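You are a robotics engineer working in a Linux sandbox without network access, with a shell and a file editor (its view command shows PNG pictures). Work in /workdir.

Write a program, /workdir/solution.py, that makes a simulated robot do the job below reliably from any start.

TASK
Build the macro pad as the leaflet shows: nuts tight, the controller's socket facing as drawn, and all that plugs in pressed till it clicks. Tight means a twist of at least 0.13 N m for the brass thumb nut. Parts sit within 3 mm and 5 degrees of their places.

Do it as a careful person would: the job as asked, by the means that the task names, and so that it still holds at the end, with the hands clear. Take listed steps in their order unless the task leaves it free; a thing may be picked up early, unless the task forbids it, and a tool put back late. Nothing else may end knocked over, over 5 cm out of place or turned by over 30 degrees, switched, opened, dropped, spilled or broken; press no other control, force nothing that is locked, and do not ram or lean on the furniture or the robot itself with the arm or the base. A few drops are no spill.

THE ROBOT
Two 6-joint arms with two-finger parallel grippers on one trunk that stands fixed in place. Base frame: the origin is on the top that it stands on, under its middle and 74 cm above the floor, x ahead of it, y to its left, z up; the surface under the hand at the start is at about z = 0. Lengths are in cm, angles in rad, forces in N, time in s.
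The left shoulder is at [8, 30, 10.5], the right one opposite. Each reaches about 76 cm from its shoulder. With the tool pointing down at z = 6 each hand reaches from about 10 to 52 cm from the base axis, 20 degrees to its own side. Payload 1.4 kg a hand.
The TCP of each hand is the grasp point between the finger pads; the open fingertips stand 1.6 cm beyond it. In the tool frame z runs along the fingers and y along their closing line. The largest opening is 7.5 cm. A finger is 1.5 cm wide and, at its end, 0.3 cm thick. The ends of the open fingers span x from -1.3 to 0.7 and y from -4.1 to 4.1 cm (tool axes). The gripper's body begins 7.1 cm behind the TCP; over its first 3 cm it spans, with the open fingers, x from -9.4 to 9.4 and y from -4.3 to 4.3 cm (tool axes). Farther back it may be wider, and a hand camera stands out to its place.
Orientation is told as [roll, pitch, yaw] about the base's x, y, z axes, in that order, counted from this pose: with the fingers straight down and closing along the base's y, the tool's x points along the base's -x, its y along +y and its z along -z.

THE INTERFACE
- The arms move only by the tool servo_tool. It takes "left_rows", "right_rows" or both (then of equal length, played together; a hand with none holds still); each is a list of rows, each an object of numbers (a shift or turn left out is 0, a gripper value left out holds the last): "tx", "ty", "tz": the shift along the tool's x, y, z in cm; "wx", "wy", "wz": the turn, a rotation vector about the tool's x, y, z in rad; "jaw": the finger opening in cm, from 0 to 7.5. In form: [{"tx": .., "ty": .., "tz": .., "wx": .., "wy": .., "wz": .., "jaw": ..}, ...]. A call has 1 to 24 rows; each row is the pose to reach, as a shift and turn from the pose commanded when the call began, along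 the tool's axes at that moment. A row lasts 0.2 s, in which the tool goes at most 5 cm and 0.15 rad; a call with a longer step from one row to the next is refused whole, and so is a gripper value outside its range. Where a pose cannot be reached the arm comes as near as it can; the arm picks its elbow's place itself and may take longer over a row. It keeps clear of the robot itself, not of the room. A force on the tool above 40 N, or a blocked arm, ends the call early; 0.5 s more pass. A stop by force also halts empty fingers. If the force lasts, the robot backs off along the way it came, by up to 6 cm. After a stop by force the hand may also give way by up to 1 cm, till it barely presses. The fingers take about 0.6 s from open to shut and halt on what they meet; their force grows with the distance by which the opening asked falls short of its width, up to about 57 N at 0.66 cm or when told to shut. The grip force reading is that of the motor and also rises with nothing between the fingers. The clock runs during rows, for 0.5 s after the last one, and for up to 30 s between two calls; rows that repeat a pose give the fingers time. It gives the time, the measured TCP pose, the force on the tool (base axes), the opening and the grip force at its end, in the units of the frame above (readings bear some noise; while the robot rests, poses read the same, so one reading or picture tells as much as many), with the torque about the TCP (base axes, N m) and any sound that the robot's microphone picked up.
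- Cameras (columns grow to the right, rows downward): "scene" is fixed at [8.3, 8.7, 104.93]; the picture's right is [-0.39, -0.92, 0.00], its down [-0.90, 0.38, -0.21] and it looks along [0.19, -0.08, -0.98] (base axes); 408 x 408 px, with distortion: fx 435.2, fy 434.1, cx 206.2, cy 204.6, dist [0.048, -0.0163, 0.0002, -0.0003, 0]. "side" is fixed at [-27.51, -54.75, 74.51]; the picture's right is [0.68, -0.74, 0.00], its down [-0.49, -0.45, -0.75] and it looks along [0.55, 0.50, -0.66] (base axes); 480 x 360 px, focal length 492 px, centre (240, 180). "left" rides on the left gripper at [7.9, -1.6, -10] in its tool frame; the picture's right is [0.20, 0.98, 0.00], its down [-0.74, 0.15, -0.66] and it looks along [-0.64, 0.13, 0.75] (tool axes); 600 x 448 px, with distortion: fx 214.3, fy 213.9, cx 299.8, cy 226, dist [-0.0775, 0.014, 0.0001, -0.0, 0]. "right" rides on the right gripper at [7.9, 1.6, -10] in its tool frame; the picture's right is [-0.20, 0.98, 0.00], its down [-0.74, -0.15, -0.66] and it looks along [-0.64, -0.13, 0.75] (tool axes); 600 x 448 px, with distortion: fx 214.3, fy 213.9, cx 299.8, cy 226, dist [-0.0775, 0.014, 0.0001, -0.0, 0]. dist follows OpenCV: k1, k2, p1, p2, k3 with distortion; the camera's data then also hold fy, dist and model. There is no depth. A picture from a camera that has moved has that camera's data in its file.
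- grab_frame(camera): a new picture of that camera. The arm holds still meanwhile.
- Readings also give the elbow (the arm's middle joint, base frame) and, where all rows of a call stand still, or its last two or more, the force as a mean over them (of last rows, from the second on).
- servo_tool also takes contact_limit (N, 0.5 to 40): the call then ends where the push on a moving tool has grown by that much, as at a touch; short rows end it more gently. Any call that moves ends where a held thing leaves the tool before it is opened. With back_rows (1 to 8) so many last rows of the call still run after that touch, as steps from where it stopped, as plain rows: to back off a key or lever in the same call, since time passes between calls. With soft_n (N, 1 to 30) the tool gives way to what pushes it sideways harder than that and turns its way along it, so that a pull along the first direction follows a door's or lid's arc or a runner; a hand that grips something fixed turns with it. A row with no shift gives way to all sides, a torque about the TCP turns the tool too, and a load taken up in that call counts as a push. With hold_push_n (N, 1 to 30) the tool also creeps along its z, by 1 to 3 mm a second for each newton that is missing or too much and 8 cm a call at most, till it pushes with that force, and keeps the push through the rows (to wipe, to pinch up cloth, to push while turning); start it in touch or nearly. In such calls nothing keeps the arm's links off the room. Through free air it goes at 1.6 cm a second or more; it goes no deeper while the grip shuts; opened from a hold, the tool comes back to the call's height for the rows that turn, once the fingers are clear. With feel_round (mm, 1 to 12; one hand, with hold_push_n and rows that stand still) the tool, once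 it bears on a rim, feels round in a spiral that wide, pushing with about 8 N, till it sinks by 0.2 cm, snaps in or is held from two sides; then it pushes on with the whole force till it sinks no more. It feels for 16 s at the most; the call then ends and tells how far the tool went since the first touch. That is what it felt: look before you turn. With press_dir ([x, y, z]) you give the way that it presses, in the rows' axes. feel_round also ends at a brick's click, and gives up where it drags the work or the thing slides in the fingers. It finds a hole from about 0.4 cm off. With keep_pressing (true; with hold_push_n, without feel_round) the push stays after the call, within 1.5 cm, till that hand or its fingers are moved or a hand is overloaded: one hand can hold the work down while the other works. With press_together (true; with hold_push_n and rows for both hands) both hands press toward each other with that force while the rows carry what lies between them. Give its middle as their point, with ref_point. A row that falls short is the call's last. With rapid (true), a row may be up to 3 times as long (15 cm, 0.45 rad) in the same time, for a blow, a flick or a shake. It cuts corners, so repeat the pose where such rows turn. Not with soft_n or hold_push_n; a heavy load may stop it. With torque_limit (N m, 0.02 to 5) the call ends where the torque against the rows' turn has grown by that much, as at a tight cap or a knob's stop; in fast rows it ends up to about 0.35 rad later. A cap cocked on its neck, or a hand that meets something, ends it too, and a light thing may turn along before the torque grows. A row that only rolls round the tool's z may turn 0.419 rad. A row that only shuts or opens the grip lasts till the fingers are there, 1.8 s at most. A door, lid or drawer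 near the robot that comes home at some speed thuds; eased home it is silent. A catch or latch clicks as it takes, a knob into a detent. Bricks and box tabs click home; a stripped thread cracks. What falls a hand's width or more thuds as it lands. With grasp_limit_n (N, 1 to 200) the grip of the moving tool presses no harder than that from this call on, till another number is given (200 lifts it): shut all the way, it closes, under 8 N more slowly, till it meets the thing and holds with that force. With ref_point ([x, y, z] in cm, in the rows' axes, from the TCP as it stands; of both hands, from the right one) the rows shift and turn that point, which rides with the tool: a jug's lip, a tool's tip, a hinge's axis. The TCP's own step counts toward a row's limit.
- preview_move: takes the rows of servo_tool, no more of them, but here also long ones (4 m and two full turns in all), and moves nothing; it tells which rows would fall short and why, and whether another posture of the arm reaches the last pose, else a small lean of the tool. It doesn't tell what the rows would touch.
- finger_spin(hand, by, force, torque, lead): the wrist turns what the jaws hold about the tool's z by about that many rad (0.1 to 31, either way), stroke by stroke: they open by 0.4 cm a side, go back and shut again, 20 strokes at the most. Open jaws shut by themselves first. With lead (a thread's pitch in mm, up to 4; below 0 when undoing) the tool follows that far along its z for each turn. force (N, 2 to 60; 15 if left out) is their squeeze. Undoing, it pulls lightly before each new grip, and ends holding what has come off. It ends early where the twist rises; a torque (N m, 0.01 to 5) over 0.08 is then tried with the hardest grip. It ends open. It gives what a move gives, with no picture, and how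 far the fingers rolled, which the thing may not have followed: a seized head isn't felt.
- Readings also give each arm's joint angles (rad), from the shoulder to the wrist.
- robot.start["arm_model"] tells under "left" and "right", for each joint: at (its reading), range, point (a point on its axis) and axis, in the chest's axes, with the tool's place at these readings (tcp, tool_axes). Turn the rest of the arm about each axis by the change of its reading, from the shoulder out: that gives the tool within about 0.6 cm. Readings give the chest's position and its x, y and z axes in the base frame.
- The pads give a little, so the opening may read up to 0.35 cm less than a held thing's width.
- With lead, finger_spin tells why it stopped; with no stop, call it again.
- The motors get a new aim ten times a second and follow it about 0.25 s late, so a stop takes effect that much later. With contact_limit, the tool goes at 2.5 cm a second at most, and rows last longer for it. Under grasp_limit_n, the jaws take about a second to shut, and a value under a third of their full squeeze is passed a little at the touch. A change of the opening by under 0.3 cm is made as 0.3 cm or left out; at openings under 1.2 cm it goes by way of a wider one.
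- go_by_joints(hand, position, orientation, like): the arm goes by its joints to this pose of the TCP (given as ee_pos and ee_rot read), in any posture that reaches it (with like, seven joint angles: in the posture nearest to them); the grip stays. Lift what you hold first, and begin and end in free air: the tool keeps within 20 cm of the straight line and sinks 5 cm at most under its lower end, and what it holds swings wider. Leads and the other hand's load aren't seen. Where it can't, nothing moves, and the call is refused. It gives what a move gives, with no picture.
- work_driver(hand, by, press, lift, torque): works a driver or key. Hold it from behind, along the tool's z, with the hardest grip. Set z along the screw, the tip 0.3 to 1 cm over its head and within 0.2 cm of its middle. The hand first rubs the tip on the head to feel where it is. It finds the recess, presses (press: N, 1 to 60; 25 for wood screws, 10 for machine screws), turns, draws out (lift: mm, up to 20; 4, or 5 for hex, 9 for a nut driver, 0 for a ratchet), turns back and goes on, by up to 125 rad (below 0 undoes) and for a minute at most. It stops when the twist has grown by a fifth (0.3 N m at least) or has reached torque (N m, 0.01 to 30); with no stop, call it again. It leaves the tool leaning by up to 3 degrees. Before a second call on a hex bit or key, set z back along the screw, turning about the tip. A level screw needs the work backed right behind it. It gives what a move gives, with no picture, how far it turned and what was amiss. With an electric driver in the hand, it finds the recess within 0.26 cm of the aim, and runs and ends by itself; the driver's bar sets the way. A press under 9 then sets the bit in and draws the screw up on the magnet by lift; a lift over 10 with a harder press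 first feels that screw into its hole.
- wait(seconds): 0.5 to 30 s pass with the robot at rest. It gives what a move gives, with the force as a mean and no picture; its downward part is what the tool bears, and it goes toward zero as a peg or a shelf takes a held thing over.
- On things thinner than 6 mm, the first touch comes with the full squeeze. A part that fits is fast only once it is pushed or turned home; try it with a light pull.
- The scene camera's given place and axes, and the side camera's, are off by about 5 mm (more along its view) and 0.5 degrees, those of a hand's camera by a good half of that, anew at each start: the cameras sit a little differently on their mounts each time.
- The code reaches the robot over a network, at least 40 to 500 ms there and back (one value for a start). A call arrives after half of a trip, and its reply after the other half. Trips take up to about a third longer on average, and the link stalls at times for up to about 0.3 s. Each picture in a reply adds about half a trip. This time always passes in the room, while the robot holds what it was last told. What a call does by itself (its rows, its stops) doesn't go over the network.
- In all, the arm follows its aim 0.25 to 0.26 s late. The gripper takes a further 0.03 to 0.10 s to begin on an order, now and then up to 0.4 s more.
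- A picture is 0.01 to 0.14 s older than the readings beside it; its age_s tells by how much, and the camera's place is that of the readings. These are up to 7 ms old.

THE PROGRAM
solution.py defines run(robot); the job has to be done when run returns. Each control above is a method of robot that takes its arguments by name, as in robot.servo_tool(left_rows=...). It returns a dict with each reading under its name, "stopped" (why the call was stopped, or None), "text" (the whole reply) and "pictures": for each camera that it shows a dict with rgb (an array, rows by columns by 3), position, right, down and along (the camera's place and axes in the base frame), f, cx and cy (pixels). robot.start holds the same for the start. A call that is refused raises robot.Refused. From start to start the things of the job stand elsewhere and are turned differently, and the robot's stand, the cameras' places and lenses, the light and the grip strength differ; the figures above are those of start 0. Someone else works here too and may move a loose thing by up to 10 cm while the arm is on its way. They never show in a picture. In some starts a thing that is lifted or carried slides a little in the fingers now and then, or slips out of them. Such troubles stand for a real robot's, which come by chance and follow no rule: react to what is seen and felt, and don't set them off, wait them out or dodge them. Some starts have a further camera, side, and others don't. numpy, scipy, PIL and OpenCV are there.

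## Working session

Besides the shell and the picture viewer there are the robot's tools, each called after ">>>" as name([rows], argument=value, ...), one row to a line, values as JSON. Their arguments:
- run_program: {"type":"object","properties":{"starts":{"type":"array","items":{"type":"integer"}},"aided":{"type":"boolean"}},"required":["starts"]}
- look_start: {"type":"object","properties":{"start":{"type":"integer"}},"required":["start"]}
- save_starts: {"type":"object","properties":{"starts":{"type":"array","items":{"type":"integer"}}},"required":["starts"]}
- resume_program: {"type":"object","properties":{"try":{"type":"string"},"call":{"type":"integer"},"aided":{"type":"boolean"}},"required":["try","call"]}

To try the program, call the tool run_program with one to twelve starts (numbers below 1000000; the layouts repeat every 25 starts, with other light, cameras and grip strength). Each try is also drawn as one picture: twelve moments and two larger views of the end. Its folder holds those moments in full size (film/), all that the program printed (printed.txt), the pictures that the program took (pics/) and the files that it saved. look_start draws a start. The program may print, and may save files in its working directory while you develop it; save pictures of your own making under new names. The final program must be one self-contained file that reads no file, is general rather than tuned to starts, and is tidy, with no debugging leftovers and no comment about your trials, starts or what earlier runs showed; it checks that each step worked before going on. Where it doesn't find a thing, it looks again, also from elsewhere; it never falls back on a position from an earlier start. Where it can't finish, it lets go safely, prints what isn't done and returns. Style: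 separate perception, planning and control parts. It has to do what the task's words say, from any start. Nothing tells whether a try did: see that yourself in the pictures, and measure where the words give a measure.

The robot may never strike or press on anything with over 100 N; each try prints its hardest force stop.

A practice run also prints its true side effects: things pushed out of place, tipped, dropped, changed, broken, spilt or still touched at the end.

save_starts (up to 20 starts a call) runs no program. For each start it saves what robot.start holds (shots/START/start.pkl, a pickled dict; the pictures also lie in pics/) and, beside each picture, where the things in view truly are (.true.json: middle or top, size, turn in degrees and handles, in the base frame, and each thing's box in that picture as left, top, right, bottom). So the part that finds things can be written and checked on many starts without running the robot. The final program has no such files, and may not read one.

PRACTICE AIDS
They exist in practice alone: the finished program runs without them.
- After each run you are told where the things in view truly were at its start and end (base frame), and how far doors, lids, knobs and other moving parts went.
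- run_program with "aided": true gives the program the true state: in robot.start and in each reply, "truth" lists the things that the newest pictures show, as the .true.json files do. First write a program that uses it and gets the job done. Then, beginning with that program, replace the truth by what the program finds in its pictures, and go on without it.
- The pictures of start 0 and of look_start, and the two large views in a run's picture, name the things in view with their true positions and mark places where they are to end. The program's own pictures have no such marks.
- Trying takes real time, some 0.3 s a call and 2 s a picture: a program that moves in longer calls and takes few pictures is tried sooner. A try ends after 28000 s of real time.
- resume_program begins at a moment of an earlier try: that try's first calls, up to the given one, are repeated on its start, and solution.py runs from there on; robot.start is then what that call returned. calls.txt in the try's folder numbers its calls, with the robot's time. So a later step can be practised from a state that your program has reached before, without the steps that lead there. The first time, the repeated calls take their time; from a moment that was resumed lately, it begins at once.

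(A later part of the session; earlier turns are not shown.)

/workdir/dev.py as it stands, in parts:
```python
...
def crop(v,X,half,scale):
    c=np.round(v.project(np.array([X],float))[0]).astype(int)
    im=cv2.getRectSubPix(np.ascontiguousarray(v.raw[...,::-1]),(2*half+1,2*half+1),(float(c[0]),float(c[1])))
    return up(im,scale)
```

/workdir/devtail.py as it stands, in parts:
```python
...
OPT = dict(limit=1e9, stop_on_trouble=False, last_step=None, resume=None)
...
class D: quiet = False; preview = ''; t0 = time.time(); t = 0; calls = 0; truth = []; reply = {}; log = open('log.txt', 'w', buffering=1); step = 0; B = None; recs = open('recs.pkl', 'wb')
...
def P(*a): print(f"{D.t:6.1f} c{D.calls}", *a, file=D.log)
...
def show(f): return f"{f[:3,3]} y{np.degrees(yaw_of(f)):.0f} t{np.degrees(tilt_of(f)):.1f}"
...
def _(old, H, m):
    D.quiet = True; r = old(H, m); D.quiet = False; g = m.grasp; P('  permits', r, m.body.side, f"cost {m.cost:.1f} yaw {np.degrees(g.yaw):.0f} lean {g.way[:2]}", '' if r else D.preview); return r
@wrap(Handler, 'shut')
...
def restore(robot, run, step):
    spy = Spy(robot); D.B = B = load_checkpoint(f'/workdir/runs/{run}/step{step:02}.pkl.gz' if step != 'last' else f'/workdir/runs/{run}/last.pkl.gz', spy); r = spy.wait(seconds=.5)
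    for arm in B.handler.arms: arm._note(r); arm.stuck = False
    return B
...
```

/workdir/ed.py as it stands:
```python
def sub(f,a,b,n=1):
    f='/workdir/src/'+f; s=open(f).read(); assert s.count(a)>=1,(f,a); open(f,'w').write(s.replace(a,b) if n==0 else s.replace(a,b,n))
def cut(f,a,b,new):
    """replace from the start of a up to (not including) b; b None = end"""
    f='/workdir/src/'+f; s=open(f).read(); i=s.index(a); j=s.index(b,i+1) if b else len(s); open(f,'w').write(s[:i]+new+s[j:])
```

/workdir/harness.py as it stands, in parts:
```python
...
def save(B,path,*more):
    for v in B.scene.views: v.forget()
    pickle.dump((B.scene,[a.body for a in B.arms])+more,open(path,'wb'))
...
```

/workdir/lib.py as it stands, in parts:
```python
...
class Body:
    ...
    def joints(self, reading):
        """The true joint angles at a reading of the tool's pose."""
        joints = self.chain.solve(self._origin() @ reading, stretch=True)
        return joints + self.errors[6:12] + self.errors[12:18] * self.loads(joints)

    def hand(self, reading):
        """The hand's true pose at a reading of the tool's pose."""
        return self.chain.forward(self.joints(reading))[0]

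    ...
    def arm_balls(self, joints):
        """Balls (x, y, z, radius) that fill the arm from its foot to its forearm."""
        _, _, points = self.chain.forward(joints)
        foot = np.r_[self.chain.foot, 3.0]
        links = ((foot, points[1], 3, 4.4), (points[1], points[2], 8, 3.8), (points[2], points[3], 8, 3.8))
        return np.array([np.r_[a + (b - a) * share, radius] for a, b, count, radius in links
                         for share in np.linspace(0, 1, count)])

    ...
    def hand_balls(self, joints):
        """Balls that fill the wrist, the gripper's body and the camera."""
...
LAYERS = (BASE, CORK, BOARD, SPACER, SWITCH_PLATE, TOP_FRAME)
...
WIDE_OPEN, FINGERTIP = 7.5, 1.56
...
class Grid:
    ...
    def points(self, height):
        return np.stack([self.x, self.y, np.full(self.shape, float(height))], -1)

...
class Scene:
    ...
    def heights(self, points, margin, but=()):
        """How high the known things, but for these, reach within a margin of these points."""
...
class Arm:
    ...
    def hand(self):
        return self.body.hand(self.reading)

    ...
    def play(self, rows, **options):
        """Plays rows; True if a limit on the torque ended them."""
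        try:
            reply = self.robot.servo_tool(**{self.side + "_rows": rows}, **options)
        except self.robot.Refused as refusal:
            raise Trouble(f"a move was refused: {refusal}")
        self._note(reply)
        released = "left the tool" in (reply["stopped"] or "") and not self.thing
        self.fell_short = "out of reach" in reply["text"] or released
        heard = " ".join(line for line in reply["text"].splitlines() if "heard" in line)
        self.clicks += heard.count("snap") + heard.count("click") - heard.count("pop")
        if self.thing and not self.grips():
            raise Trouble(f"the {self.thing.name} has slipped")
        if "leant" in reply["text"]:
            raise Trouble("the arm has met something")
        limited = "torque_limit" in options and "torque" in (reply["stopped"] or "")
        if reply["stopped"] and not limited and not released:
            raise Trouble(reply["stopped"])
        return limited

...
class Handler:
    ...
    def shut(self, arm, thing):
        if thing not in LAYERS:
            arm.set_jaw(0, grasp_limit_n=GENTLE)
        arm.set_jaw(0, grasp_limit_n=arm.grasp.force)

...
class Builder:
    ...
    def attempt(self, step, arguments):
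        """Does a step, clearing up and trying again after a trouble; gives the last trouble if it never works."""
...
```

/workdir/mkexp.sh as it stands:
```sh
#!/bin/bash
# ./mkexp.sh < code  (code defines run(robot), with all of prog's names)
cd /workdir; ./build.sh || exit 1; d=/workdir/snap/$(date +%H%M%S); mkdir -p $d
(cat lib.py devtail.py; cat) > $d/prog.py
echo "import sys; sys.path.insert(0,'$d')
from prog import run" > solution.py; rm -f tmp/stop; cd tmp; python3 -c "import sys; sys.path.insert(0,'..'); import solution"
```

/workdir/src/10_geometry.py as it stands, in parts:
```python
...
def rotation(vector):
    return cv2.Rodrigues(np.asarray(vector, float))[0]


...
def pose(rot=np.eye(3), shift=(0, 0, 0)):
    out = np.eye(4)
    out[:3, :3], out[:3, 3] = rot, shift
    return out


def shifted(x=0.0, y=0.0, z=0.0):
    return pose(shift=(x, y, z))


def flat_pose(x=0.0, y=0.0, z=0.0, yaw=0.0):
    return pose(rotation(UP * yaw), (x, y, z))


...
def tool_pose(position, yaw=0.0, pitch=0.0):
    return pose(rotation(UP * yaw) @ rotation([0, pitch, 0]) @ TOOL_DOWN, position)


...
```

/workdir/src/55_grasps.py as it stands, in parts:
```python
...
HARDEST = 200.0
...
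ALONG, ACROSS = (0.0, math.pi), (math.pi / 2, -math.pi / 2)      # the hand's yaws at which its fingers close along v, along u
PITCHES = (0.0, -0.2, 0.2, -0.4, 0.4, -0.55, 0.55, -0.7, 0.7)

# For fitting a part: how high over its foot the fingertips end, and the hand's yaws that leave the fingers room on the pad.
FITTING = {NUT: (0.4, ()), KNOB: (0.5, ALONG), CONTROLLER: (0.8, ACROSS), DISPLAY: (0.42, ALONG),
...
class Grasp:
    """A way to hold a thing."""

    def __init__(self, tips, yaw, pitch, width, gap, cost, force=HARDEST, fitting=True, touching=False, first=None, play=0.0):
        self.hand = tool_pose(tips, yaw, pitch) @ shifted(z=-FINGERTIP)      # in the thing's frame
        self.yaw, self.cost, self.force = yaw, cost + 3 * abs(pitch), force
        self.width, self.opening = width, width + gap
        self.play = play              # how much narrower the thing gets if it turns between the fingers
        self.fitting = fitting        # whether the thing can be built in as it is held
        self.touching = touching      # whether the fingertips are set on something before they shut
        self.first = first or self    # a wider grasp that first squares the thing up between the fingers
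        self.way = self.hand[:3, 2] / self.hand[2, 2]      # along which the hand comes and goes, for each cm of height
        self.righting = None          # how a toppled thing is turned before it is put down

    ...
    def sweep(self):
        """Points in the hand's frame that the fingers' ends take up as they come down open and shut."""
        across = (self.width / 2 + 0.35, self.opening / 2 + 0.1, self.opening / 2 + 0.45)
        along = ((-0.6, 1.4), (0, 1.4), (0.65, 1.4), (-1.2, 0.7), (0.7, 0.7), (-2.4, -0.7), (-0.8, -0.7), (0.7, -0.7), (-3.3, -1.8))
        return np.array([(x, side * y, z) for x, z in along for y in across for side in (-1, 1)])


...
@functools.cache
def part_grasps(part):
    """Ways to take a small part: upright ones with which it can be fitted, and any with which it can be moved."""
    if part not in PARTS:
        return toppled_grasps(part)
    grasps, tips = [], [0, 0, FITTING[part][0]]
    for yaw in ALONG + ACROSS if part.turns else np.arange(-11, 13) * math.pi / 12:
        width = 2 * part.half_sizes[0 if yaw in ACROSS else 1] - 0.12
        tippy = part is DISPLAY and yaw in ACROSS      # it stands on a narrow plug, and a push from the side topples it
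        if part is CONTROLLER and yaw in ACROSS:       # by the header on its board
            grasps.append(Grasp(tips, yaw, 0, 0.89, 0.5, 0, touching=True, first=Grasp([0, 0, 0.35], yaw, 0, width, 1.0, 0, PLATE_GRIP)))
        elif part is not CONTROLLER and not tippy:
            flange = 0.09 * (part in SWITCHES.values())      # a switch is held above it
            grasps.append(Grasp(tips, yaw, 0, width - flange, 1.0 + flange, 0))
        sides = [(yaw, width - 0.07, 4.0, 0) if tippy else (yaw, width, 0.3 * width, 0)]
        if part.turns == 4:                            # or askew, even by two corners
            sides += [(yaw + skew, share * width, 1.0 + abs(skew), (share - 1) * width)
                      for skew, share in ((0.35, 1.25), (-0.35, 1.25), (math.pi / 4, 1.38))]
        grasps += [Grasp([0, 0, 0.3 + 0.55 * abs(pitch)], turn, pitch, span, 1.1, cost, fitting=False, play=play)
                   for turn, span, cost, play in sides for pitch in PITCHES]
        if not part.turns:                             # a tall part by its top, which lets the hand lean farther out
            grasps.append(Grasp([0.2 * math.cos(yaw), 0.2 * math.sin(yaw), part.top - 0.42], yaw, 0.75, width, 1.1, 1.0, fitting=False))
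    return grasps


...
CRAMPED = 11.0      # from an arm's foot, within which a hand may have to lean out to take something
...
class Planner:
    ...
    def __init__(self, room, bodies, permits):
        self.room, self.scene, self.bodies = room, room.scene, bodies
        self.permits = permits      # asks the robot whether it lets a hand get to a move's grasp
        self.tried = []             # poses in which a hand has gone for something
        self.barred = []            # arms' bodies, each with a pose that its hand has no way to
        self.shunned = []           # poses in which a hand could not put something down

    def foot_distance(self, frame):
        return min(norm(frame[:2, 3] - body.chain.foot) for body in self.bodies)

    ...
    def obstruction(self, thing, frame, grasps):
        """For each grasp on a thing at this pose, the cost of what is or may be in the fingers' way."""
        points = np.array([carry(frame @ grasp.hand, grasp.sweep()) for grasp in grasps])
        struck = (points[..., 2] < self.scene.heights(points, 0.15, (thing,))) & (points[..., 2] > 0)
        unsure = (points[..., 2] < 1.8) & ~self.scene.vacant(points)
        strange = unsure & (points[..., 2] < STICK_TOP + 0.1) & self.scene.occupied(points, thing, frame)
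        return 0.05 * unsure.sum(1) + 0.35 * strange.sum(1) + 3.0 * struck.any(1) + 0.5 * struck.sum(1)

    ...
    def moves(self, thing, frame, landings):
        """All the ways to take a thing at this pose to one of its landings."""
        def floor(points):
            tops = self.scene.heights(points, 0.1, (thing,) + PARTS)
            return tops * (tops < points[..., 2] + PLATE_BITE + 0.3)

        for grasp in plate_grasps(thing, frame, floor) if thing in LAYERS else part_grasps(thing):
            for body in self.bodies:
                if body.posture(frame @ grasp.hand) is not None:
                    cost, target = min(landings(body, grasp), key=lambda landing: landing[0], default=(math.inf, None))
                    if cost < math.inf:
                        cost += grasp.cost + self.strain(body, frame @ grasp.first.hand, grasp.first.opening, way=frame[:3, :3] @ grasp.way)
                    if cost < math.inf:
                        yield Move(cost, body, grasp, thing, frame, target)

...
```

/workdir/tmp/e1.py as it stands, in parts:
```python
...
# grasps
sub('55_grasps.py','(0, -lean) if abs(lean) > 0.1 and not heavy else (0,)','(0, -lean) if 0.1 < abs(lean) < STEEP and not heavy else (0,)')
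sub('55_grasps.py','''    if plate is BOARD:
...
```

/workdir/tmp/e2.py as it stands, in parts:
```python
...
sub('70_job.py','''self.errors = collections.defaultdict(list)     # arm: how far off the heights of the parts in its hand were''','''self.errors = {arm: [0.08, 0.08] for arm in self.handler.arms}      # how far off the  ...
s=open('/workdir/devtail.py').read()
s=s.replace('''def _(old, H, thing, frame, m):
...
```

```bash
cd /workdir; for f in runs/0[2-4]*/log.txt; do grep -A1 "TROUBLE the .* has slipped" $f | grep -v "^--" | paste - - | sed "s|^|${f:5:11} |" | sed "s/TROUBLE the //; s/has slipped//; s/'//g; s/ gf.*//; s/  */ /g" | cut -c1-190; done | awk '{k=$1; sub(/^[0-9]+_/,"",k); print}' | tail -60
```

```text
031_start12 118.4 c70 circuit board [thread, look_past, travel, follow, play]	 118.4 c70 held [ 22.75 -32.49 7.33] y-46 t1.3 true-bel [ 0.35 -2.99 -6.05] dy11 tilt1 w4.29
031_start6/ 159.7 c73 circuit board [put_aside, put_down, travel, follow, play]	 159.7 c73 held [ 15.99 -29.99 4.06] y90 t0.3 true-bel [-0.08 -0.21 -3.88] dy1 tilt0 w0.0
033_start15 121.9 c50 base [put_aside, put_down, travel, follow, play]	 121.9 c50 held [16.04 -9.91 8.36] y88 t0.4 true-bel [ 0.36 -5.19 -7.47] dy-1 tilt0 w0.0
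033_start16 129.4 c73 circuit board [thread, look_past, travel, follow, play]	 129.4 c73 held [ 26.41 -61.65 7.51] y48 t17.3 true-bel [ 0.9 -3.63 -6.39] dy-24 tilt13 w4.08
033_start18 327.3 c222 spacer [thread, look_past, travel, follow, play]	 327.3 c222 held [21.95 7.21 7.3 ] y-90 t0.7 true-bel [-5.65 4.79 -7.1 ] dy0 tilt0 w2.66
033_start18 535.8 c380 switch plate [recover, put_down, travel, follow, play]	 535.8 c380 held [26.55 -8.36 6.82] y-104 t3.1 true-bel [ 1.54 -2.35 -3.97] dy7 tilt23 w4.11
035_start1/ 651.3 c334 green switch [insert, touch_rim, travel, follow, play]	 651.3 c334 held [ 19.63 -40.24 6.52] y43 t0.2 true-bel [-1.43 -0.36 -6.47] dy-13 tilt0 w0.0
035_start1/ 672.9 c348 green switch [insert, touch_rim, travel, follow, play]	 672.9 c348 held [ 19.11 -40.31 6.57] y52 t0.1 true-bel [-0.71 -0.19 -6.52] dy-14 tilt0 w0.0
038_start23 463.4 c330 yellow switch [_run_code, <module>, take, follow, play]	 463.4 c330 held [ 23.69 -31.85 3.24] y-10 t0.4 true-bel [ 0.11 -0.05 -0.49] dy1 tilt1 w0.3
039_start19 291.7 c236 display [<module>, put_down, travel, follow, play]	 291.7 c236 held [ 32.71 -20.41 3.84] y-177 t0.5 true-bel [-3.81 -0.19 -3.83] dy1 tilt180 w0.0
042_start13 229.5 c126 circuit board [lower, fetch, take, follow, play]	 229.5 c126 held [10.98 10. 1.54] y147 t0.6 true-bel [ 0.33 0. -1.36] dy0 tilt0 w2.65
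042_start21 1098.1 c663 yellow switch [fetch, put_aside, take, follow, play]	1098.1 c663 held [ 16.2 -27.11 3.33] y42 t0.1 true-bel [-0.9 2.41 -3.28] dy12 tilt71 w0.0
042_start23 239.9 c146 switch plate [thread, look_past, travel, follow, play]	 239.9 c146 held [ 12.28 -13.08 8.19] y179 t2.7 true-bel [-0.07 -4.92 -5.34] dy-7 tilt30 w2.7
042_start23 344.8 c200 switch plate [thread, look_past, travel, follow, play]	 344.8 c200 held [ 11.54 -15.52 7.62] y175 t12.2 true-bel [ 0.76 -2.71 -5.07] dy-5 tilt34 w3.52
042_start6/ 152.0 c89 circuit board [thread, look_past, travel, follow, play]	 152.0 c89 held [ 16. -30.08 4.32] y90 t0.1 true-bel [ 0.3 0.38 -4.14] dy1 tilt0 w0.0
046_start2/ 94.6 c51 base [put_aside, put_down, travel, follow, play]	 94.6 c51 held [ 17.62 -14.45 4.74] y34 t1.1 true-bel [ 0.27 -0.06 -3.85] dy1 tilt0 w0.0
046_start21 284.8 c186 switch plate [lower, fetch, take, follow, play]	 284.8 c186 held [25.07 4.6 4.95] y-89 t1.0 true-bel [ 0.23 0.1 -3.4 ] dy-0 tilt0 w2.57
046_start3/ 145.1 c73 cork sheet [lay, lower, thread, follow, play]	 145.1 c73 held [ 18.26 -12.89 4.26] y-50 t0.3 true-bel [-1.76 -1.11 -2.26] dy0 tilt39 w2.58
```

```bash
cd /workdir; cat > tmp/exp8.py <<'E'
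def run(robot):
  OPT['limit'] = 900
  try:
    B = restore(robot, '046_start4', 1); H = B.handler; S = B.scene
    P(B.attempt(B.set_up_base, ()))
  except BaseException: P('EXCEPTION', traceback.format_exc()[-1200:])
  finally: P('end real', time.time() - D.t0)
E
./mkexp.sh < tmp/exp8.py
```

```text
(no output)
```

>>> resume_program(try="046_start4", call=34, aided=true)

```text
start 4: the program ran to its end; ended at 194 s after 136 calls; force stops 0; side effects: none; picture: runs/052_start4/film.png
truly, at the start (base frame, cm): macro pad base middle [24.2, -38.0, 1.6], turned -90.0 degrees; cork sheet middle [38.3, -38.7, 1.3], turned -87.0 degrees; green circuit board middle [26.6, -66.8, 2.3], turned -19.0 degrees; white spacer middle [39.6, -61.5, 1.3], turned -90.0 degrees; macro pad switch plate middle [23.9, -14.7, 1.4], turned -87.0 degrees; orange top frame middle [37.2, -15.1, 1.4], turned -80.0 degrees; brass thumb nut middle [31.6, -41.9, 0.7], turned -157.0 degrees; brass thumb nut middle [44.9, -15.4, 0.7], turned -163.0 degrees; blue controller board middle [33.2, -54.4, 0.6], turned -173.0 degrees; small display middle [45.6, -55.7, 0.5], turned 35.0 degrees; red key switch middle [17.0, -40.1, 0.8], turned -153.0 degrees; yellow key switch middle [12.0, -56.3, 0.8], turned 144.0 degrees; green key switch middle [13.6, -48.8, 0.8], turned -49.0 degrees; blue key switch middle [31.0, -30.1, 0.8], turned 64.0 degrees; red keycap middle [10.5, -20.4, 0.6], turned 30.0 degrees; green keycap middle [15.9, -5.5, 0.6], turned -137.0 degrees
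truly, at the end (base frame, cm): macro pad base middle [24.2, -38.0, 1.6], turned -90.0 degrees; cork sheet middle [38.3, -38.7, 1.3], turned -87.0 degrees; green circuit board middle [26.6, -66.8, 2.3], turned -19.0 degrees; white spacer middle [39.6, -61.5, 1.3], turned -90.0 degrees; macro pad switch plate middle [23.9, -14.7, 1.4], turned -87.0 degrees; orange top frame middle [37.2, -15.1, 1.4], turned -80.0 degrees; brass thumb nut middle [31.6, -41.9, 0.7], turned -157.0 degrees; brass thumb nut middle [44.9, -15.4, 0.7], turned -163.0 degrees; blue controller board middle [33.2, -54.4, 0.6], turned -173.0 degrees; small display middle [45.6, -55.7, 0.5], turned 35.0 degrees; red key switch middle [17.0, -40.1, 0.8], turned -153.0 degrees; yellow key switch middle [12.0, -56.3, 0.8], turned 144.0 degrees; green key switch middle [13.6, -48.8, 0.8], turned -49.0 degrees; blue key switch middle [31.0, -30.1, 0.8], turned 64.0 degrees; red keycap middle [15.9, -12.8, 0.6], turned 30.0 degrees; yellow keycap middle [23.1, -23.2, 0.6], turned 65.0 degrees
```

```bash
cd /workdir; sed 's/right hand would fall short//; s/the arm would meet the robot.s //' runs/052*/log.txt | cut -c1-150
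```

```text
  64.5 c3   permits False right cost 1.8 yaw -90 lean [ 0.   -0.42] : row 14, 15, 16, 17 (row 14: body; short by 1.3 cm and 0.052 rad; no clear postur
  64.5 c4   permits False right cost 2.2 yaw -90 lean [ 0.   -0.61] : row 14, 15, 16, 17 (row 14: body; short by 1.0 cm and 0.052 rad; no clear postur
  64.5 c5   permits False right cost 3.0 yaw -75 lean [ 0.16 -0.59] : row 14, 15, 16 (row 14: body; short by 2.2 cm and 0.017 rad; no clear posture re
  64.5 c6   permits False right cost 3.0 yaw -75 lean [ 0.05 -0.2 ] : row 13, 14, 15, 16 (row 13: body; short by 0.6 cm and 0.017 rad; no clear postur
  64.5 c7   permits False right cost 3.1 yaw -90 lean [ 0.  -0.2] : row 15, 16, 17 (row 15: body; short by 2.1 cm and 0.0 rad; no clear posture reache
  64.5 c8   permits False right cost 3.2 yaw -105 lean [-0.11 -0.41] : row 15, 16, 17, 18 (row 15: body; short by 1.4 cm and 0.052 rad; no clear postu
  64.5 c9   permits False right cost 3.3 yaw -75 lean [ 0.11 -0.41] : row 13, 14, 15, 16 (row 13: body; short by 0.6 cm and 0.035 rad; no clear postur
  64.5 c10   permits False right cost 3.5 yaw -105 lean [-0.16 -0.59] : row 15, 16, 17, 18 (row 15: body; short by 1.0 cm and 0.07 rad; no clear postu
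  64.5 c11   permits False right cost 4.2 yaw -60 lean [ 0.31 -0.53] : row 14, 15 (row 14: body; short by 1.5 cm and 0.0 rad; no clear posture reaches
  64.5 c12   permits False right cost 4.5 yaw -90 lean [ 0.   -0.84] : row 14, 15, 16, 17 (row 14: body; short by 0.9 cm and 0.087 rad; no clear postu
  64.5 c13   permits False right cost 4.6 yaw -75 lean [ 0.22 -0.81] : row 14, 15, 16 (row 14: body; short by 1.8 cm and 0.0 rad; no clear posture rea
  64.5 c14   permits False right cost 4.6 yaw -60 lean [ 0.42 -0.73] : row 15 (row 15: body; short by 2.0 cm and 0.0 rad; no clear posture reaches the
  64.5 c15   permits True right cost 5.0 yaw -45 lean [ 0.6 -0.6] 
  64.5 c16   permits False right cost 5.4 yaw -120 lean [-0.31 -0.53] : row 17, 18, 19 (row 17: body; short by 3.1 cm and 0.017 rad; no clear posture 
  64.5 c17   permits False right cost 5.6 yaw -105 lean [-0.22 -0.81] : row 15, 16, 17, 18 (row 15: body; short by 0.9 cm and 0.105 rad; no clear post
  64.5 c18   permits True right cost 5.7 yaw -45 lean [ 0.66 -0.66] 
  64.5 c18 take knob [ 11.55 -35.26   0.  ] y-4 t0.0 right cost 5.0 yaw -45 at [ 0.71 -0.71  1.88] pitch 40 fit=False touch=False
  80.7 c20   confirm [ 0.06  0.02  0.    0.    0.   -0.  ] true ? ['ob 0.87']
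  85.5 c26    ! ["right hand out of reach, approached as far as the arm can: row 1 (row 1: body; short by 0.5 cm and 0.0 rad)"]
  85.5 c26 TROUBLE something beside the knob is in the fingers' way ['attempt', 'bring_out', 'put_aside', 'take', 'close_on']
  85.5 c26    fingers [ 12.82 -36.54   2.61] y132 t141.2 w2.91 gf0.1 F[2.8, -6.6, 19.1]
  86.3 c27    ! ["right hand out of reach, approached as far as the arm can: row 1 (row 1: body; short by 0.5 cm and 0.0 rad)"]
  87.1 c28    ! ["right hand out of reach, approached as far as the arm can: row 1 (row 1: body; short by 2.5 cm and 0.0 rad)"]
  88.1 c31   permits True right cost 6.5 yaw -45 lean [ 0.6 -0.6] 
  88.1 c32   permits True right cost 6.6 yaw -30 lean [ 0.81 -0.47] 
  88.1 c32 take knob [ 11.61 -35.24   0.  ] y-3 t0.0 right cost 6.5 yaw -45 at [ 0.71 -0.71  1.88] pitch 40 fit=False touch=False
  99.0 c34   confirm [-0.01 -0.03  0.    0.    0.   -0.  ] true ? ['ob 0.89']
 103.0 c39    ! ["right hand out of reach, approached as far as the arm can: row 1 (row 1: body; short by 0.5 cm and 0.017 rad)"]
 103.0 c39 TROUBLE something beside the knob is in the fingers' way ['attempt', 'bring_out', 'put_aside', 'take', 'close_on']
 103.0 c39    fingers [ 12.65 -36.54   2.49] y132 t141.8 w2.91 gf0.0 F[0.8, -4.1, 16.3]
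 103.8 c40    ! ["right hand out of reach, approached as far as the arm can: row 1 (row 1: body; short by 0.8 cm and 0.0 rad)"]
 104.6 c41    ! ["right hand out of reach, approached as far as the arm can: row 1 (row 1: body; short by 2.5 cm and 0.0 rad)"]
 105.5 c44   permits False right cost 7.0 yaw -120 lean [-0.47 -0.81] : row 12, 13, 14, 15 (row 12: body; short by 0.7 cm and 0.07 rad; no clear postu
 105.5 c45   permits False right cost 7.0 yaw -135 lean [-0.66 -0.66] : row 14, 15, 16, 17 (row 14: body; short by 1.1 cm and 0.07 rad; no clear postu
 105.5 c46   permits False right cost 7.2 yaw -60 lean [ 0.47 -0.81] : row 7 (row 7: body; short by 0.4 cm and 0.0 rad; no clear posture reaches the l
 105.5 c47   permits True right cost 7.5 yaw -30 lean [ 0.81 -0.47] 
 105.5 c48   permits True right cost 8.2 yaw -45 lean [ 0.6 -0.6] 
 105.5 c48 take knob [ 11.6  -35.27   0.  ] y-2 t0.0 right cost 7.5 yaw -30 at [ 1.09 -0.63  2.3 ] pitch 43 fit=False touch=False
 117.7 c50   confirm [-0.08  0.02  0.    0.    0.   -0.  ] true ? ['ob 0.88']
 121.9 c55 TROUBLE something beside the knob is in the fingers' way ['attempt', 'bring_out', 'put_aside', 'take', 'close_on']
 121.9 c55    fingers [ 13.27 -36.36   3.06] y148 t138.7 w2.92 gf0.0 F[8.1, -1.0, 20.3]
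 122.9 c56    ! ["right hand out of reach, approached as far as the arm can: row 2 (row 2: body; short by 1.5 cm and 0.0 rad)"]
 123.7 c57    ! ["right hand out of reach, approached as far as the arm can: row 1 (row 1: body; short by 2.4 cm and 0.0 rad)"]
 124.5 c58    ! ["right hand out of reach, approached as far as the arm can: row 1 (row 1: body; short by 3.1 cm and 0.017 rad)"]
 125.2 c61   permits False right cost 2.3 yaw -105 lean [-0.11 -0.41] : row 12, 13, 14, 15 (row 12: body; short by 1.1 cm and 0.0 rad; no clear postur
 125.2 c62   permits False right cost 2.4 yaw -90 lean [ 0.   -0.61] : row 10, 11, 12, 13 (row 10: body; short by 0.8 cm and 0.017 rad; no clear postu
 125.2 c63   permits False right cost 2.4 yaw -90 lean [ 0.  -0.2] : row 11, 12, 13 (row 11: body; short by 1.6 cm and 0.0 rad; no clear posture reach
 125.2 c64   permits False right cost 2.5 yaw -90 lean [ 0.   -0.42] : row 10, 11, 12, 13 (row 10: body; short by 0.8 cm and 0.0 rad; no clear posture
 125.2 c65   permits False right cost 3.0 yaw -105 lean [-0.16 -0.59] : row 12, 13, 14, 15 (row 12: body; short by 0.6 cm and 0.0 rad; no clear postur
 125.2 c66   permits False right cost 4.4 yaw -120 lean [-0.21 -0.37] : row 14, 15, 16, 17 (row 14: body; short by 0.8 cm and 0.0 rad; no clear postur
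 125.2 c67   permits False right cost 4.5 yaw -120 lean [-0.31 -0.53] : row 14, 15, 16, 17 (row 14: body; short by 1.1 cm and 0.0 rad; no clear postur
 125.2 c68   permits False right cost 4.5 yaw -90 lean [ 0.   -0.84] : row 10, 11, 12, 13 (row 10: body; short by 0.4 cm and 0.035 rad; no clear postu
 125.2 c69   permits False right cost 5.2 yaw -75 lean [ 0.16 -0.59] : row 9, 10, 11 (row 9: body; short by 1.4 cm and 0.0 rad; no clear posture reach
 125.2 c70   permits False right cost 5.2 yaw -105 lean [-0.22 -0.81] : row 12, 13, 14, 15 (row 12: body; short by 0.5 cm and 0.035 rad; no clear post
 125.2 c71   permits False right cost 6.2 yaw -75 lean [ 0.22 -0.81] : row 10, 11 (row 10: body; short by 1.5 cm and 0.0 rad; no clear posture reaches
 125.2 c72   permits False right cost 6.4 yaw -120 lean [-0.42 -0.73] : row 13, 14, 15, 16 (row 13: body; short by 0.6 cm and 0.035 rad; no clear post
 125.2 c73   permits False right cost 7.4 yaw -135 lean [-0.66 -0.66] : row 15, 16, 17, 18 (row 15: body; short by 0.5 cm and 0.035 rad; no clear post
 125.2 c74   permits True right cost 7.8 yaw -60 lean [ 0.42 -0.73] 
 125.2 c75   permits True right cost 8.0 yaw -60 lean [ 0.47 -0.81] 
 125.2 c75 take knob [ 11.52 -35.24   0.  ] y3 t0.0 right cost 7.8 yaw -60 at [ 0.5  -0.87  1.88] pitch 40 fit=False touch=False
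 139.3 c77   confirm [ 0.07 -0.03  0.    0.    0.    0.  ] true ? ['ob 0.86']
 145.1 c84    ! ["right hand out of reach, approached as far as the arm can: row 1 (row 1: body; short by 1.2 cm and 0.017 rad)"]
 145.1 c84 TROUBLE something beside the knob is in the fingers' way ['attempt', 'bring_out', 'put_aside', 'take', 'close_on']
 145.1 c84    fingers [ 12.64 -36.85   2.66] y123 t141.3 w2.92 gf0.3 F[1.6, -4.0, 11.2]
 145.9 c85    ! ["right hand out of reach, approached as far as the arm can: row 1 (row 1: body; short by 1.1 cm and 0.0 rad)"]
 146.7 c86    ! ["right hand out of reach, approached as far as the arm can: row 1 (row 1: body; short by 2.5 cm and 0.0 rad)"]
 147.7 c89   permits False right cost 5.5 yaw -90 lean [ 0.   -0.93] : row 8, 9, 10, 11 (row 8: body; short by 0.8 cm and 0.087 rad; no clear posture 
 147.7 c90   permits False right cost 6.3 yaw -75 lean [ 0.24 -0.9 ] : row 7, 8, 9 (row 7: body; short by 0.5 cm and 0.017 rad; no clear posture reach
 147.7 c91   permits False right cost 7.1 yaw -120 lean [-0.42 -0.73] : row 11, 12, 13, 14 (row 11: body; short by 0.9 cm and 0.052 rad; no clear post
 147.7 c92   permits True right cost 9.7 yaw -30 lean [ 0.81 -0.47] 
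 147.7 c93   permits True right cost 10.4 yaw -45 lean [ 0.6 -0.6] 
 147.7 c93 take knob [ 11.59 -35.27   0.  ] y-6 t0.0 right cost 9.7 yaw -30 at [ 1.09 -0.63  2.3 ] pitch 43 fit=False touch=False
 158.6 c95   confirm [-0.03 -0.02  0.    0.    0.    0.  ] true ? ['ob 0.88']
 163.3 c101 TROUBLE something beside the knob is in the fingers' way ['attempt', 'bring_out', 'put_aside', 'take', 'close_on']
 163.3 c101    fingers [ 13.27 -36.53   2.98] y145 t139.0 w2.94 gf0.9 F[8.3, -4.8, 21.5]
 164.1 c102    ! ["right hand out of reach, approached as far as the arm can: row 1 (row 1: body; short by 0.3 cm and 0.0 rad)"]
 164.9 c103    ! ["right hand out of reach, approached as far as the arm can: row 1 (row 1: body; short by 2.5 cm and 0.0 rad)"]
 165.7 c104    ! ["right hand out of reach, approached as far as the arm can: row 1 (row 1: body; short by 3.4 cm and 0.017 rad)"]
 166.4 c107   permits True right cost 0.8 yaw 0 lean [-0. -0.] 
 166.4 c108   permits True right cost 1.2 yaw 0 lean [ 0.2 -0. ] 
 170.9 c111   permits False left cost 2.2 yaw 0 lean [ 0.61 -0.  ] left hand would fall short: row 16, 17, 18 (row 16: body; short by 1.7 cm and 0.0 r
 170.9 c112   permits False left cost 2.2 yaw 0 lean [ 0.42 -0.  ] left hand would fall short: row 17, 18, 19 (row 17: body; short by 2.1 cm and 0.0 r
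 170.9 c113   permits False left cost 2.3 yaw 180 lean [ 0.61 -0.  ] left hand would fall short: row 16, 17, 18 (row 16: body; short by 1.9 cm and 0.0
 170.9 c114   permits False left cost 2.8 yaw 180 lean [ 0.84 -0.  ] left hand would fall short: row 16, 17, 18 (row 16: body; short by 0.8 cm and 0.0
 170.9 c115   permits False left cost 3.0 yaw 200 lean [0.58 0.21] left hand would fall short: row 16, 17, 18 (row 16: body; short by 2.0 cm and 0.0 r
 170.9 c115 take red keycap [ 10.37 -20.67   0.  ] y31 t0.0 right cost 0.8 yaw 0 at [0.   0.   1.91] pitch 0 fit=True touch=False
 174.8 c117   confirm [ 0.11  0.05  0.    0.    0.   -0.14] true-bel [0.06 0.17 0.06] dy-0 tilt0 ['ap 0.99']
 183.5 c127   shut w1.67 tips 0.44 moved 0.09
 183.5 c127   closed w1.67 gf52.6 F[-0.2, 0.0, 0.6] [-0.16  0.05 -0.09 -0.12 -0.35  0.26]
 185.2 c129   in hand ok 18/18 [-0.08  0.02  0.01 -0.   -0.    0.  ] true-bel [-0.01  0.18  0.07] dy-0 tilt1
 185.2 c129   taken w1.67 gf51.2 F[-0.6, -1.3, -1.5] held [-0.09  0.02 -0.1   0.   -0.   -0.  ] true-bel [-0.02  0.18  0.07] dy-0 tilt1
 185.2 c129 put red keycap [ 16. -13.   0.] y31 t0.0
 193.5 c136   put [ 15.94 -13.03   0.  ] y31 t0.0 true-bel [-0.04  0.23  0.06] dy-1 tilt0
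 193.5 c136 search red keycap 1 views: [ 15.91 -13.08   0.  ] y31 t0.0 true-bel [-0.01  0.28  0.06] dy-1 tilt0
 193.5 c136 None
 193.5 c136 end real 198.09976601600647
```

```bash
cd /workdir; ls runs/052_start4/film runs/052_start4/pics | head -40; python3 - <<'E'
from PIL import Image
import glob
fs=sorted(glob.glob('/workdir/runs/052_start4/film/*.png')); print([ (f.split('/')[-1],Image.open(f).size) for f in fs][:3])
E
```

```text
runs/052_start4/film:
00_62s.png
01_67s.png
02_86s.png
03_99s.png
04_105s.png
05_118s.png
06_139s.png
07_147s.png
08_159s.png
09_167s.png
10_188s.png
11_194s.png

runs/052_start4/pics:
045_right.json
045_right.png
067_right.json
067_right.png
078_right.json
078_right.png
083_right.json
083_right.png
093_right.json
093_right.png
101_right.json
101_right.png
112_right.json
112_right.png
130_right.json
130_right.png
142_right.json
142_right.png
150_right.json
150_right.png
161_right.json
161_right.png
173_right.json
173_right.png
186_right.json
[('00_62s.png', (640, 400)), ('01_67s.png', (640, 400)), ('02_86s.png', (640, 400))]
```

```bash
cd /workdir; python3 - <<'E'
from PIL import Image
a=Image.open('/workdir/runs/052_start4/film/02_86s.png'); b=Image.open('/workdir/runs/052_start4/pics/083_right.png')
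o=Image.new('RGB',(1300,700)); o.paste(a.crop((220,40,520,340)).resize((700,700),Image.LANCZOS),(0,0)); o.paste(b,(700,0)); o.save('/workdir/v/a.png')
E
```

```text
(no output)
```

View /workdir/v/a.png

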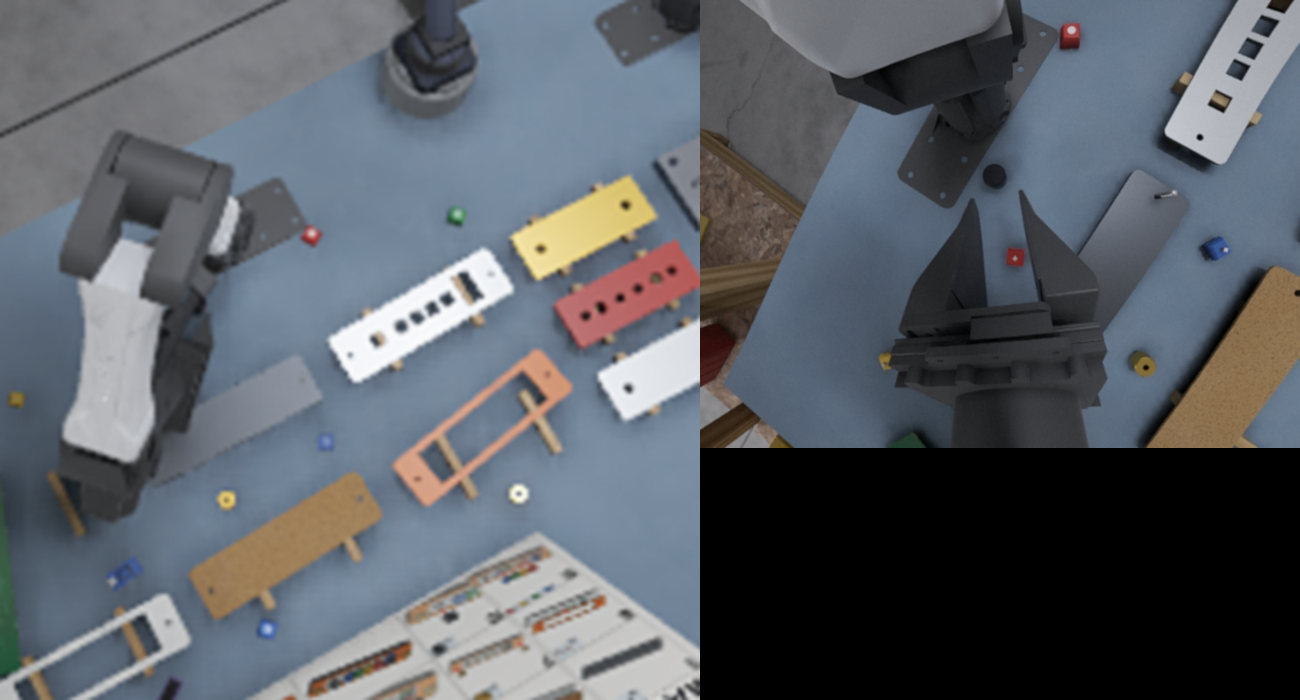

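```bash
cd /workdir; sed -n 58,62p runs/052_start4/calls.txt; cat > tmp/exp9.py <<'E'
def run(robot):
  try:
    B = restore(robot, '046_start4', 1); H = B.handler; arm = H.right
    r = D.reply; P(show(arm.hand), r['right_contact_force'], r['right_torque'], r['right_joint angles'])
    j = arm.body.joints(arm.reading); P(j); P(arm.body.hand_balls(j)); P(arm.body.arm_balls(j)[:10])
    for c in ('side', 'scene'):
        try: robot.grab_frame(camera=c)
        except Exception as e: P(e)
  except BaseException: P('EXCEPTION', traceback.format_exc()[-1200:])
E
./mkexp.sh < tmp/exp9.py
```

```text
58 83.6 s servo_tool
59 84.8 s servo_tool
60 85.5 s servo_tool
61 86.3 s servo_tool
62 87.1 s servo_tool
```

>>> resume_program(try="052_start4", call=89)

```text
start 4: the program ran to its end; ended at 123 s after 3 calls; force stops 0; side effects: pad base is still touched; picture: runs/053_start4/film.png
truly, at the start (base frame, cm): macro pad base middle [24.2, -38.0, 1.6], turned -90.0 degrees; cork sheet middle [38.3, -38.7, 1.3], turned -87.0 degrees; green circuit board middle [26.6, -66.8, 2.3], turned -19.0 degrees; white spacer middle [39.6, -61.5, 1.3], turned -90.0 degrees; macro pad switch plate middle [23.9, -14.7, 1.4], turned -87.0 degrees; orange top frame middle [37.2, -15.1, 1.4], turned -80.0 degrees; brass thumb nut middle [31.6, -41.9, 0.7], turned -157.0 degrees; brass thumb nut middle [44.9, -15.4, 0.7], turned -163.0 degrees; blue controller board middle [33.2, -54.4, 0.6], turned -173.0 degrees; small display middle [45.6, -55.7, 0.5], turned 35.0 degrees; red key switch middle [17.0, -40.1, 0.8], turned -153.0 degrees; yellow key switch middle [12.0, -56.3, 0.8], turned 144.0 degrees; green key switch middle [13.6, -48.8, 0.8], turned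 -49.0 degrees; blue key switch middle [31.0, -30.1, 0.8], turned 64.0 degrees; red keycap middle [10.5, -20.4, 0.6], turned 30.0 degrees; green keycap middle [15.9, -5.5, 0.6], turned -137.0 degrees
truly, at the end (base frame, cm): macro pad base middle [24.2, -38.0, 1.6], turned -90.0 degrees; cork sheet middle [38.3, -38.7, 1.3], turned -87.0 degrees; green circuit board middle [26.6, -66.8, 2.3], turned -19.0 degrees; white spacer middle [39.6, -61.5, 1.3], turned -90.0 degrees; macro pad switch plate middle [23.9, -14.7, 1.4], turned -87.0 degrees; orange top frame middle [37.2, -15.1, 1.4], turned -80.0 degrees; brass thumb nut middle [31.6, -41.9, 0.7], turned -157.0 degrees; brass thumb nut middle [44.9, -15.4, 0.7], turned -163.0 degrees; blue controller board middle [33.2, -54.4, 0.6], turned -173.0 degrees; small display middle [45.6, -55.7, 0.5], turned 35.0 degrees; red key switch middle [17.0, -40.1, 0.8], turned -153.0 degrees; yellow key switch middle [12.0, -56.3, 0.8], turned 144.0 degrees; green key switch middle [13.6, -48.8, 0.8], turned -49.0 degrees; blue key switch middle [31.0, -30.1, 0.8], turned 64.0 degrees; red keycap middle [10.5, -20.4, 0.6], turned 30.0 degrees; yellow keycap middle [23.1, -23.2, 0.6], turned 65.0 degrees
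```

```bash
cd /workdir; cut -c1-200 runs/053*/log.txt; ls runs/053*/pics | tail -5
```

```text
 123.0 c1 [ 13.4  -36.39   3.12] y148 t139.2 [7.1, -1.5, 20.4] [-1.36, -1.9, 0.24] [-0.597, 0.332, 0.0, 2.241, 1.314, 1.62, -0.03]
 123.0 c1 [-0.62  0.32  2.24  1.29  1.61 -0.05]
 123.0 c1 [[ 21.51 -45.     4.72   2.  ]
 [ 23.1  -42.45   4.73   2.  ]
 [ 24.69 -39.91   4.74   2.  ]
 [ 19.45 -43.72   6.81   2.  ]
 [ 21.04 -41.18   6.82   2.  ]
 [ 22.63 -38.63   6.83   2.  ]
 [ 17.39 -42.45   8.9    2.  ]
 [ 18.98 -39.9    8.91   2.  ]
 [ 20.57 -37.36   8.93   2.  ]
 [ 22.87 -42.33   9.32   3.6 ]
 [ 25.08 -43.72  12.35   3.6 ]
 [ 15.19 -35.41  16.97   2.  ]
 [ 18.71 -37.59  15.2    1.6 ]
 [ 21.47 -39.31  14.37   1.6 ]
 [ 27.86 -45.69  10.24   4.2 ]
 [ 29.09 -46.58   8.94   3.6 ]
 [ 29.36 -46.76  18.42   4.2 ]
 [ 28.61 -46.22  14.33   4.2 ]]
 123.0 c1 [[  5.99 -30.     3.     4.4 ]
 [  6.8  -30.58   6.75   4.4 ]
 [  7.61 -31.17  10.5    4.4 ]
 [  7.61 -31.17  10.5    3.8 ]
 [  8.57 -31.86  14.08   3.8 ]
 [  9.54 -32.54  17.66   3.8 ]
 [ 10.5  -33.23  21.25   3.8 ]
 [ 11.46 -33.92  24.83   3.8 ]
 [ 12.42 -34.61  28.41   3.8 ]
 [ 13.38 -35.3   31.99   3.8 ]]
109_side.json
109_side.png
110_scene.json
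110_scene.png
```

```bash
cd /workdir; python3 - <<'E'
from ed import *
sub('55_grasps.py','''        if not part.turns:                             # a tall part by its top, which lets the hand lean farther out
            grasps.append(Grasp([0.2 * math.cos(yaw), 0.2 * math.sin(yaw), part.top - 0.42], yaw, 0.75, width, 1.1, 1.0, fitting=False))
''','''        for pitch, roll in itertools.product((0, 0.2, 0.4, 0.55), ROLLS if cramped and not tippy else ()):
            height = 0.2 + 0.55 * pitch + 1.7 * abs(roll)
            if height + abs(roll) < part.top - 0.05:
                grasps.append(Grasp([0, 0, height], yaw, pitch, width + 0.1, 1.1, 1.0, fitting=False, play=0.1, roll=roll))
''')
sub('55_grasps.py','''def part_grasps(part):
    """Ways to take a small part: upright ones with which it can be fitted, and any with which it can be moved."""''','''def part_grasps(part, cramped):
    """Ways to take a small part: upright ones with which it can be fitted, and any with which it can be moved.

    In a cramped place the hand may also lean sideways.
    """''')
sub('55_grasps.py','''0.55, -0.7, 0.7)
''','''0.55, -0.7, 0.7)
ROLLS = (-0.2, 0.2, -0.35, 0.35)
''')
sub('55_grasps.py','''    def __init__(self, tips, yaw, pitch, width, gap, cost, force=HARDEST, fitting=True, touching=False, first=None, play=0.0):
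        self.hand = tool_pose(tips, yaw, pitch) @ shifted(z=-FINGERTIP)      # in the thing's frame
        self.yaw, self.cost, self.force = yaw, cost + 3 * abs(pitch), force
''','''    def __init__(self, tips, yaw, pitch, width, gap, cost, force=HARDEST, fitting=True, touching=False, first=None, play=0.0, roll=0.0):
        sideways = flat_pose(*tips, yaw) @ pose(rotation([roll, 0, 0]))
        self.hand = sideways @ tool_pose([0, 0, 0], 0, pitch) @ shifted(z=-FINGERTIP)      # in the thing's frame
        self.yaw, self.cost, self.force = yaw, cost + 3 * abs(pitch) + 5 * abs(roll), force
''')
sub('55_grasps.py','''        return np.array([(x, side * y, z) for x, z in along for y in across for side in (-1, 1)])
''','''        heel = [(-9.5, y, -5.4) for y in (-4.3, -1.4, 1.4, 4.3)]
        return np.array([(x, side * y, z) for x, z in along for y in across for side in (-1, 1)] + heel)
''')
sub('55_grasps.py','''that the fingers' ends take up as they come down open and shut."""''','''that the fingers' ends take up as they come down open and shut, and the gripper's heel."""''')
sub('55_grasps.py','''struck = (points[..., 2] < self.scene.heights(points, 0.15, (thing,))) & (points[..., 2] > 0)''','''struck = np.maximum(points[..., 2], 0) < self.scene.heights(points, 0.15, (thing,))''')
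sub('55_grasps.py','''        for grasp in plate_grasps(thing, frame, floor) if thing in LAYERS else part_grasps(thing):''','''        cramped = self.foot_distance(frame) < CRAMPED
        for grasp in plate_grasps(thing, frame, floor) if thing in LAYERS else part_grasps(thing, cramped):''')
s=open('/workdir/devtail.py').read()
s=s.replace('''lean {g.way[:2]}"''','''lean {g.way[:2]} z {g.hand[2,3]:.1f}"''')
open('/workdir/devtail.py','w').write(s)
E
grep -n "def tool_pose" -A6 src/10_geometry.py; grep -n "def flat_pose" -A3 src/10_geometry.py; ./mkexp.sh < tmp/exp8.py
```

```text
83:def tool_pose(position, yaw=0.0, pitch=0.0):
84-    return pose(rotation(UP * yaw) @ rotation([0, pitch, 0]) @ TOOL_DOWN, position)
85-
86-
87-def hand_yaw(hand):
88-    return math.atan2(-hand[0, 1], hand[1, 1])
89-
37:def flat_pose(x=0.0, y=0.0, z=0.0, yaw=0.0):
38-    return pose(rotation(UP * yaw), (x, y, z))
39-
40-
```

>>> resume_program(try="046_start4", call=34, aided=true)

```text
start 4: the program ran to its end; ended at 157 s after 156 calls; force stops 0; side effects: none; picture: runs/054_start4/film.png
truly, at the start (base frame, cm): macro pad base middle [24.2, -38.0, 1.6], turned -90.0 degrees; cork sheet middle [38.3, -38.7, 1.3], turned -87.0 degrees; green circuit board middle [26.6, -66.8, 2.3], turned -19.0 degrees; white spacer middle [39.6, -61.5, 1.3], turned -90.0 degrees; macro pad switch plate middle [23.9, -14.7, 1.4], turned -87.0 degrees; orange top frame middle [37.2, -15.1, 1.4], turned -80.0 degrees; brass thumb nut middle [31.6, -41.9, 0.7], turned -157.0 degrees; brass thumb nut middle [44.9, -15.4, 0.7], turned -163.0 degrees; blue controller board middle [33.2, -54.4, 0.6], turned -173.0 degrees; small display middle [45.6, -55.7, 0.5], turned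 35.0 degrees; red key switch middle [17.0, -40.1, 0.8], turned -153.0 degrees; yellow key switch middle [12.0, -56.3, 0.8], turned 144.0 degrees; green key switch middle [13.6, -48.8, 0.8], turned -49.0 degrees; blue key switch middle [31.0, -30.1, 0.8], turned 64.0 degrees; red keycap middle [10.5, -20.4, 0.6], turned 30.0 degrees; green keycap middle [15.9, -5.5, 0.6], turned -137.0 degrees
truly, at the end (base frame, cm): macro pad base middle [24.2, -38.0, 1.6], turned -90.0 degrees; cork sheet middle [38.3, -38.7, 1.3], turned -87.0 degrees; green circuit board middle [26.6, -66.8, 2.3], turned -19.0 degrees; white spacer middle [39.6, -61.5, 1.3], turned -90.0 degrees; macro pad switch plate middle [23.9, -14.7, 1.4], turned -87.0 degrees; orange top frame middle [37.2, -15.1, 1.4], turned -80.0 degrees; brass thumb nut middle [31.6, -41.9, 0.7], turned -157.0 degrees; brass thumb nut middle [44.9, -15.4, 0.7], turned -163.0 degrees; blue controller board middle [33.2, -54.4, 0.6], turned -173.0 degrees; small display middle [45.6, -55.7, 0.5], turned 35.0 degrees; red key switch middle [17.0, -40.1, 0.8], turned -153.0 degrees; yellow key switch middle [12.0, -56.3, 0.8], turned 144.0 degrees; green key switch middle [13.6, -48.8, 0.8], turned -49.0 degrees; blue key switch middle [31.0, -30.1, 0.8], turned 64.0 degrees; red keycap middle [10.5, -20.4, 0.6], turned 30.0 degrees; green keycap middle [15.9, -5.5, 0.6], turned -137.0 degrees
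```

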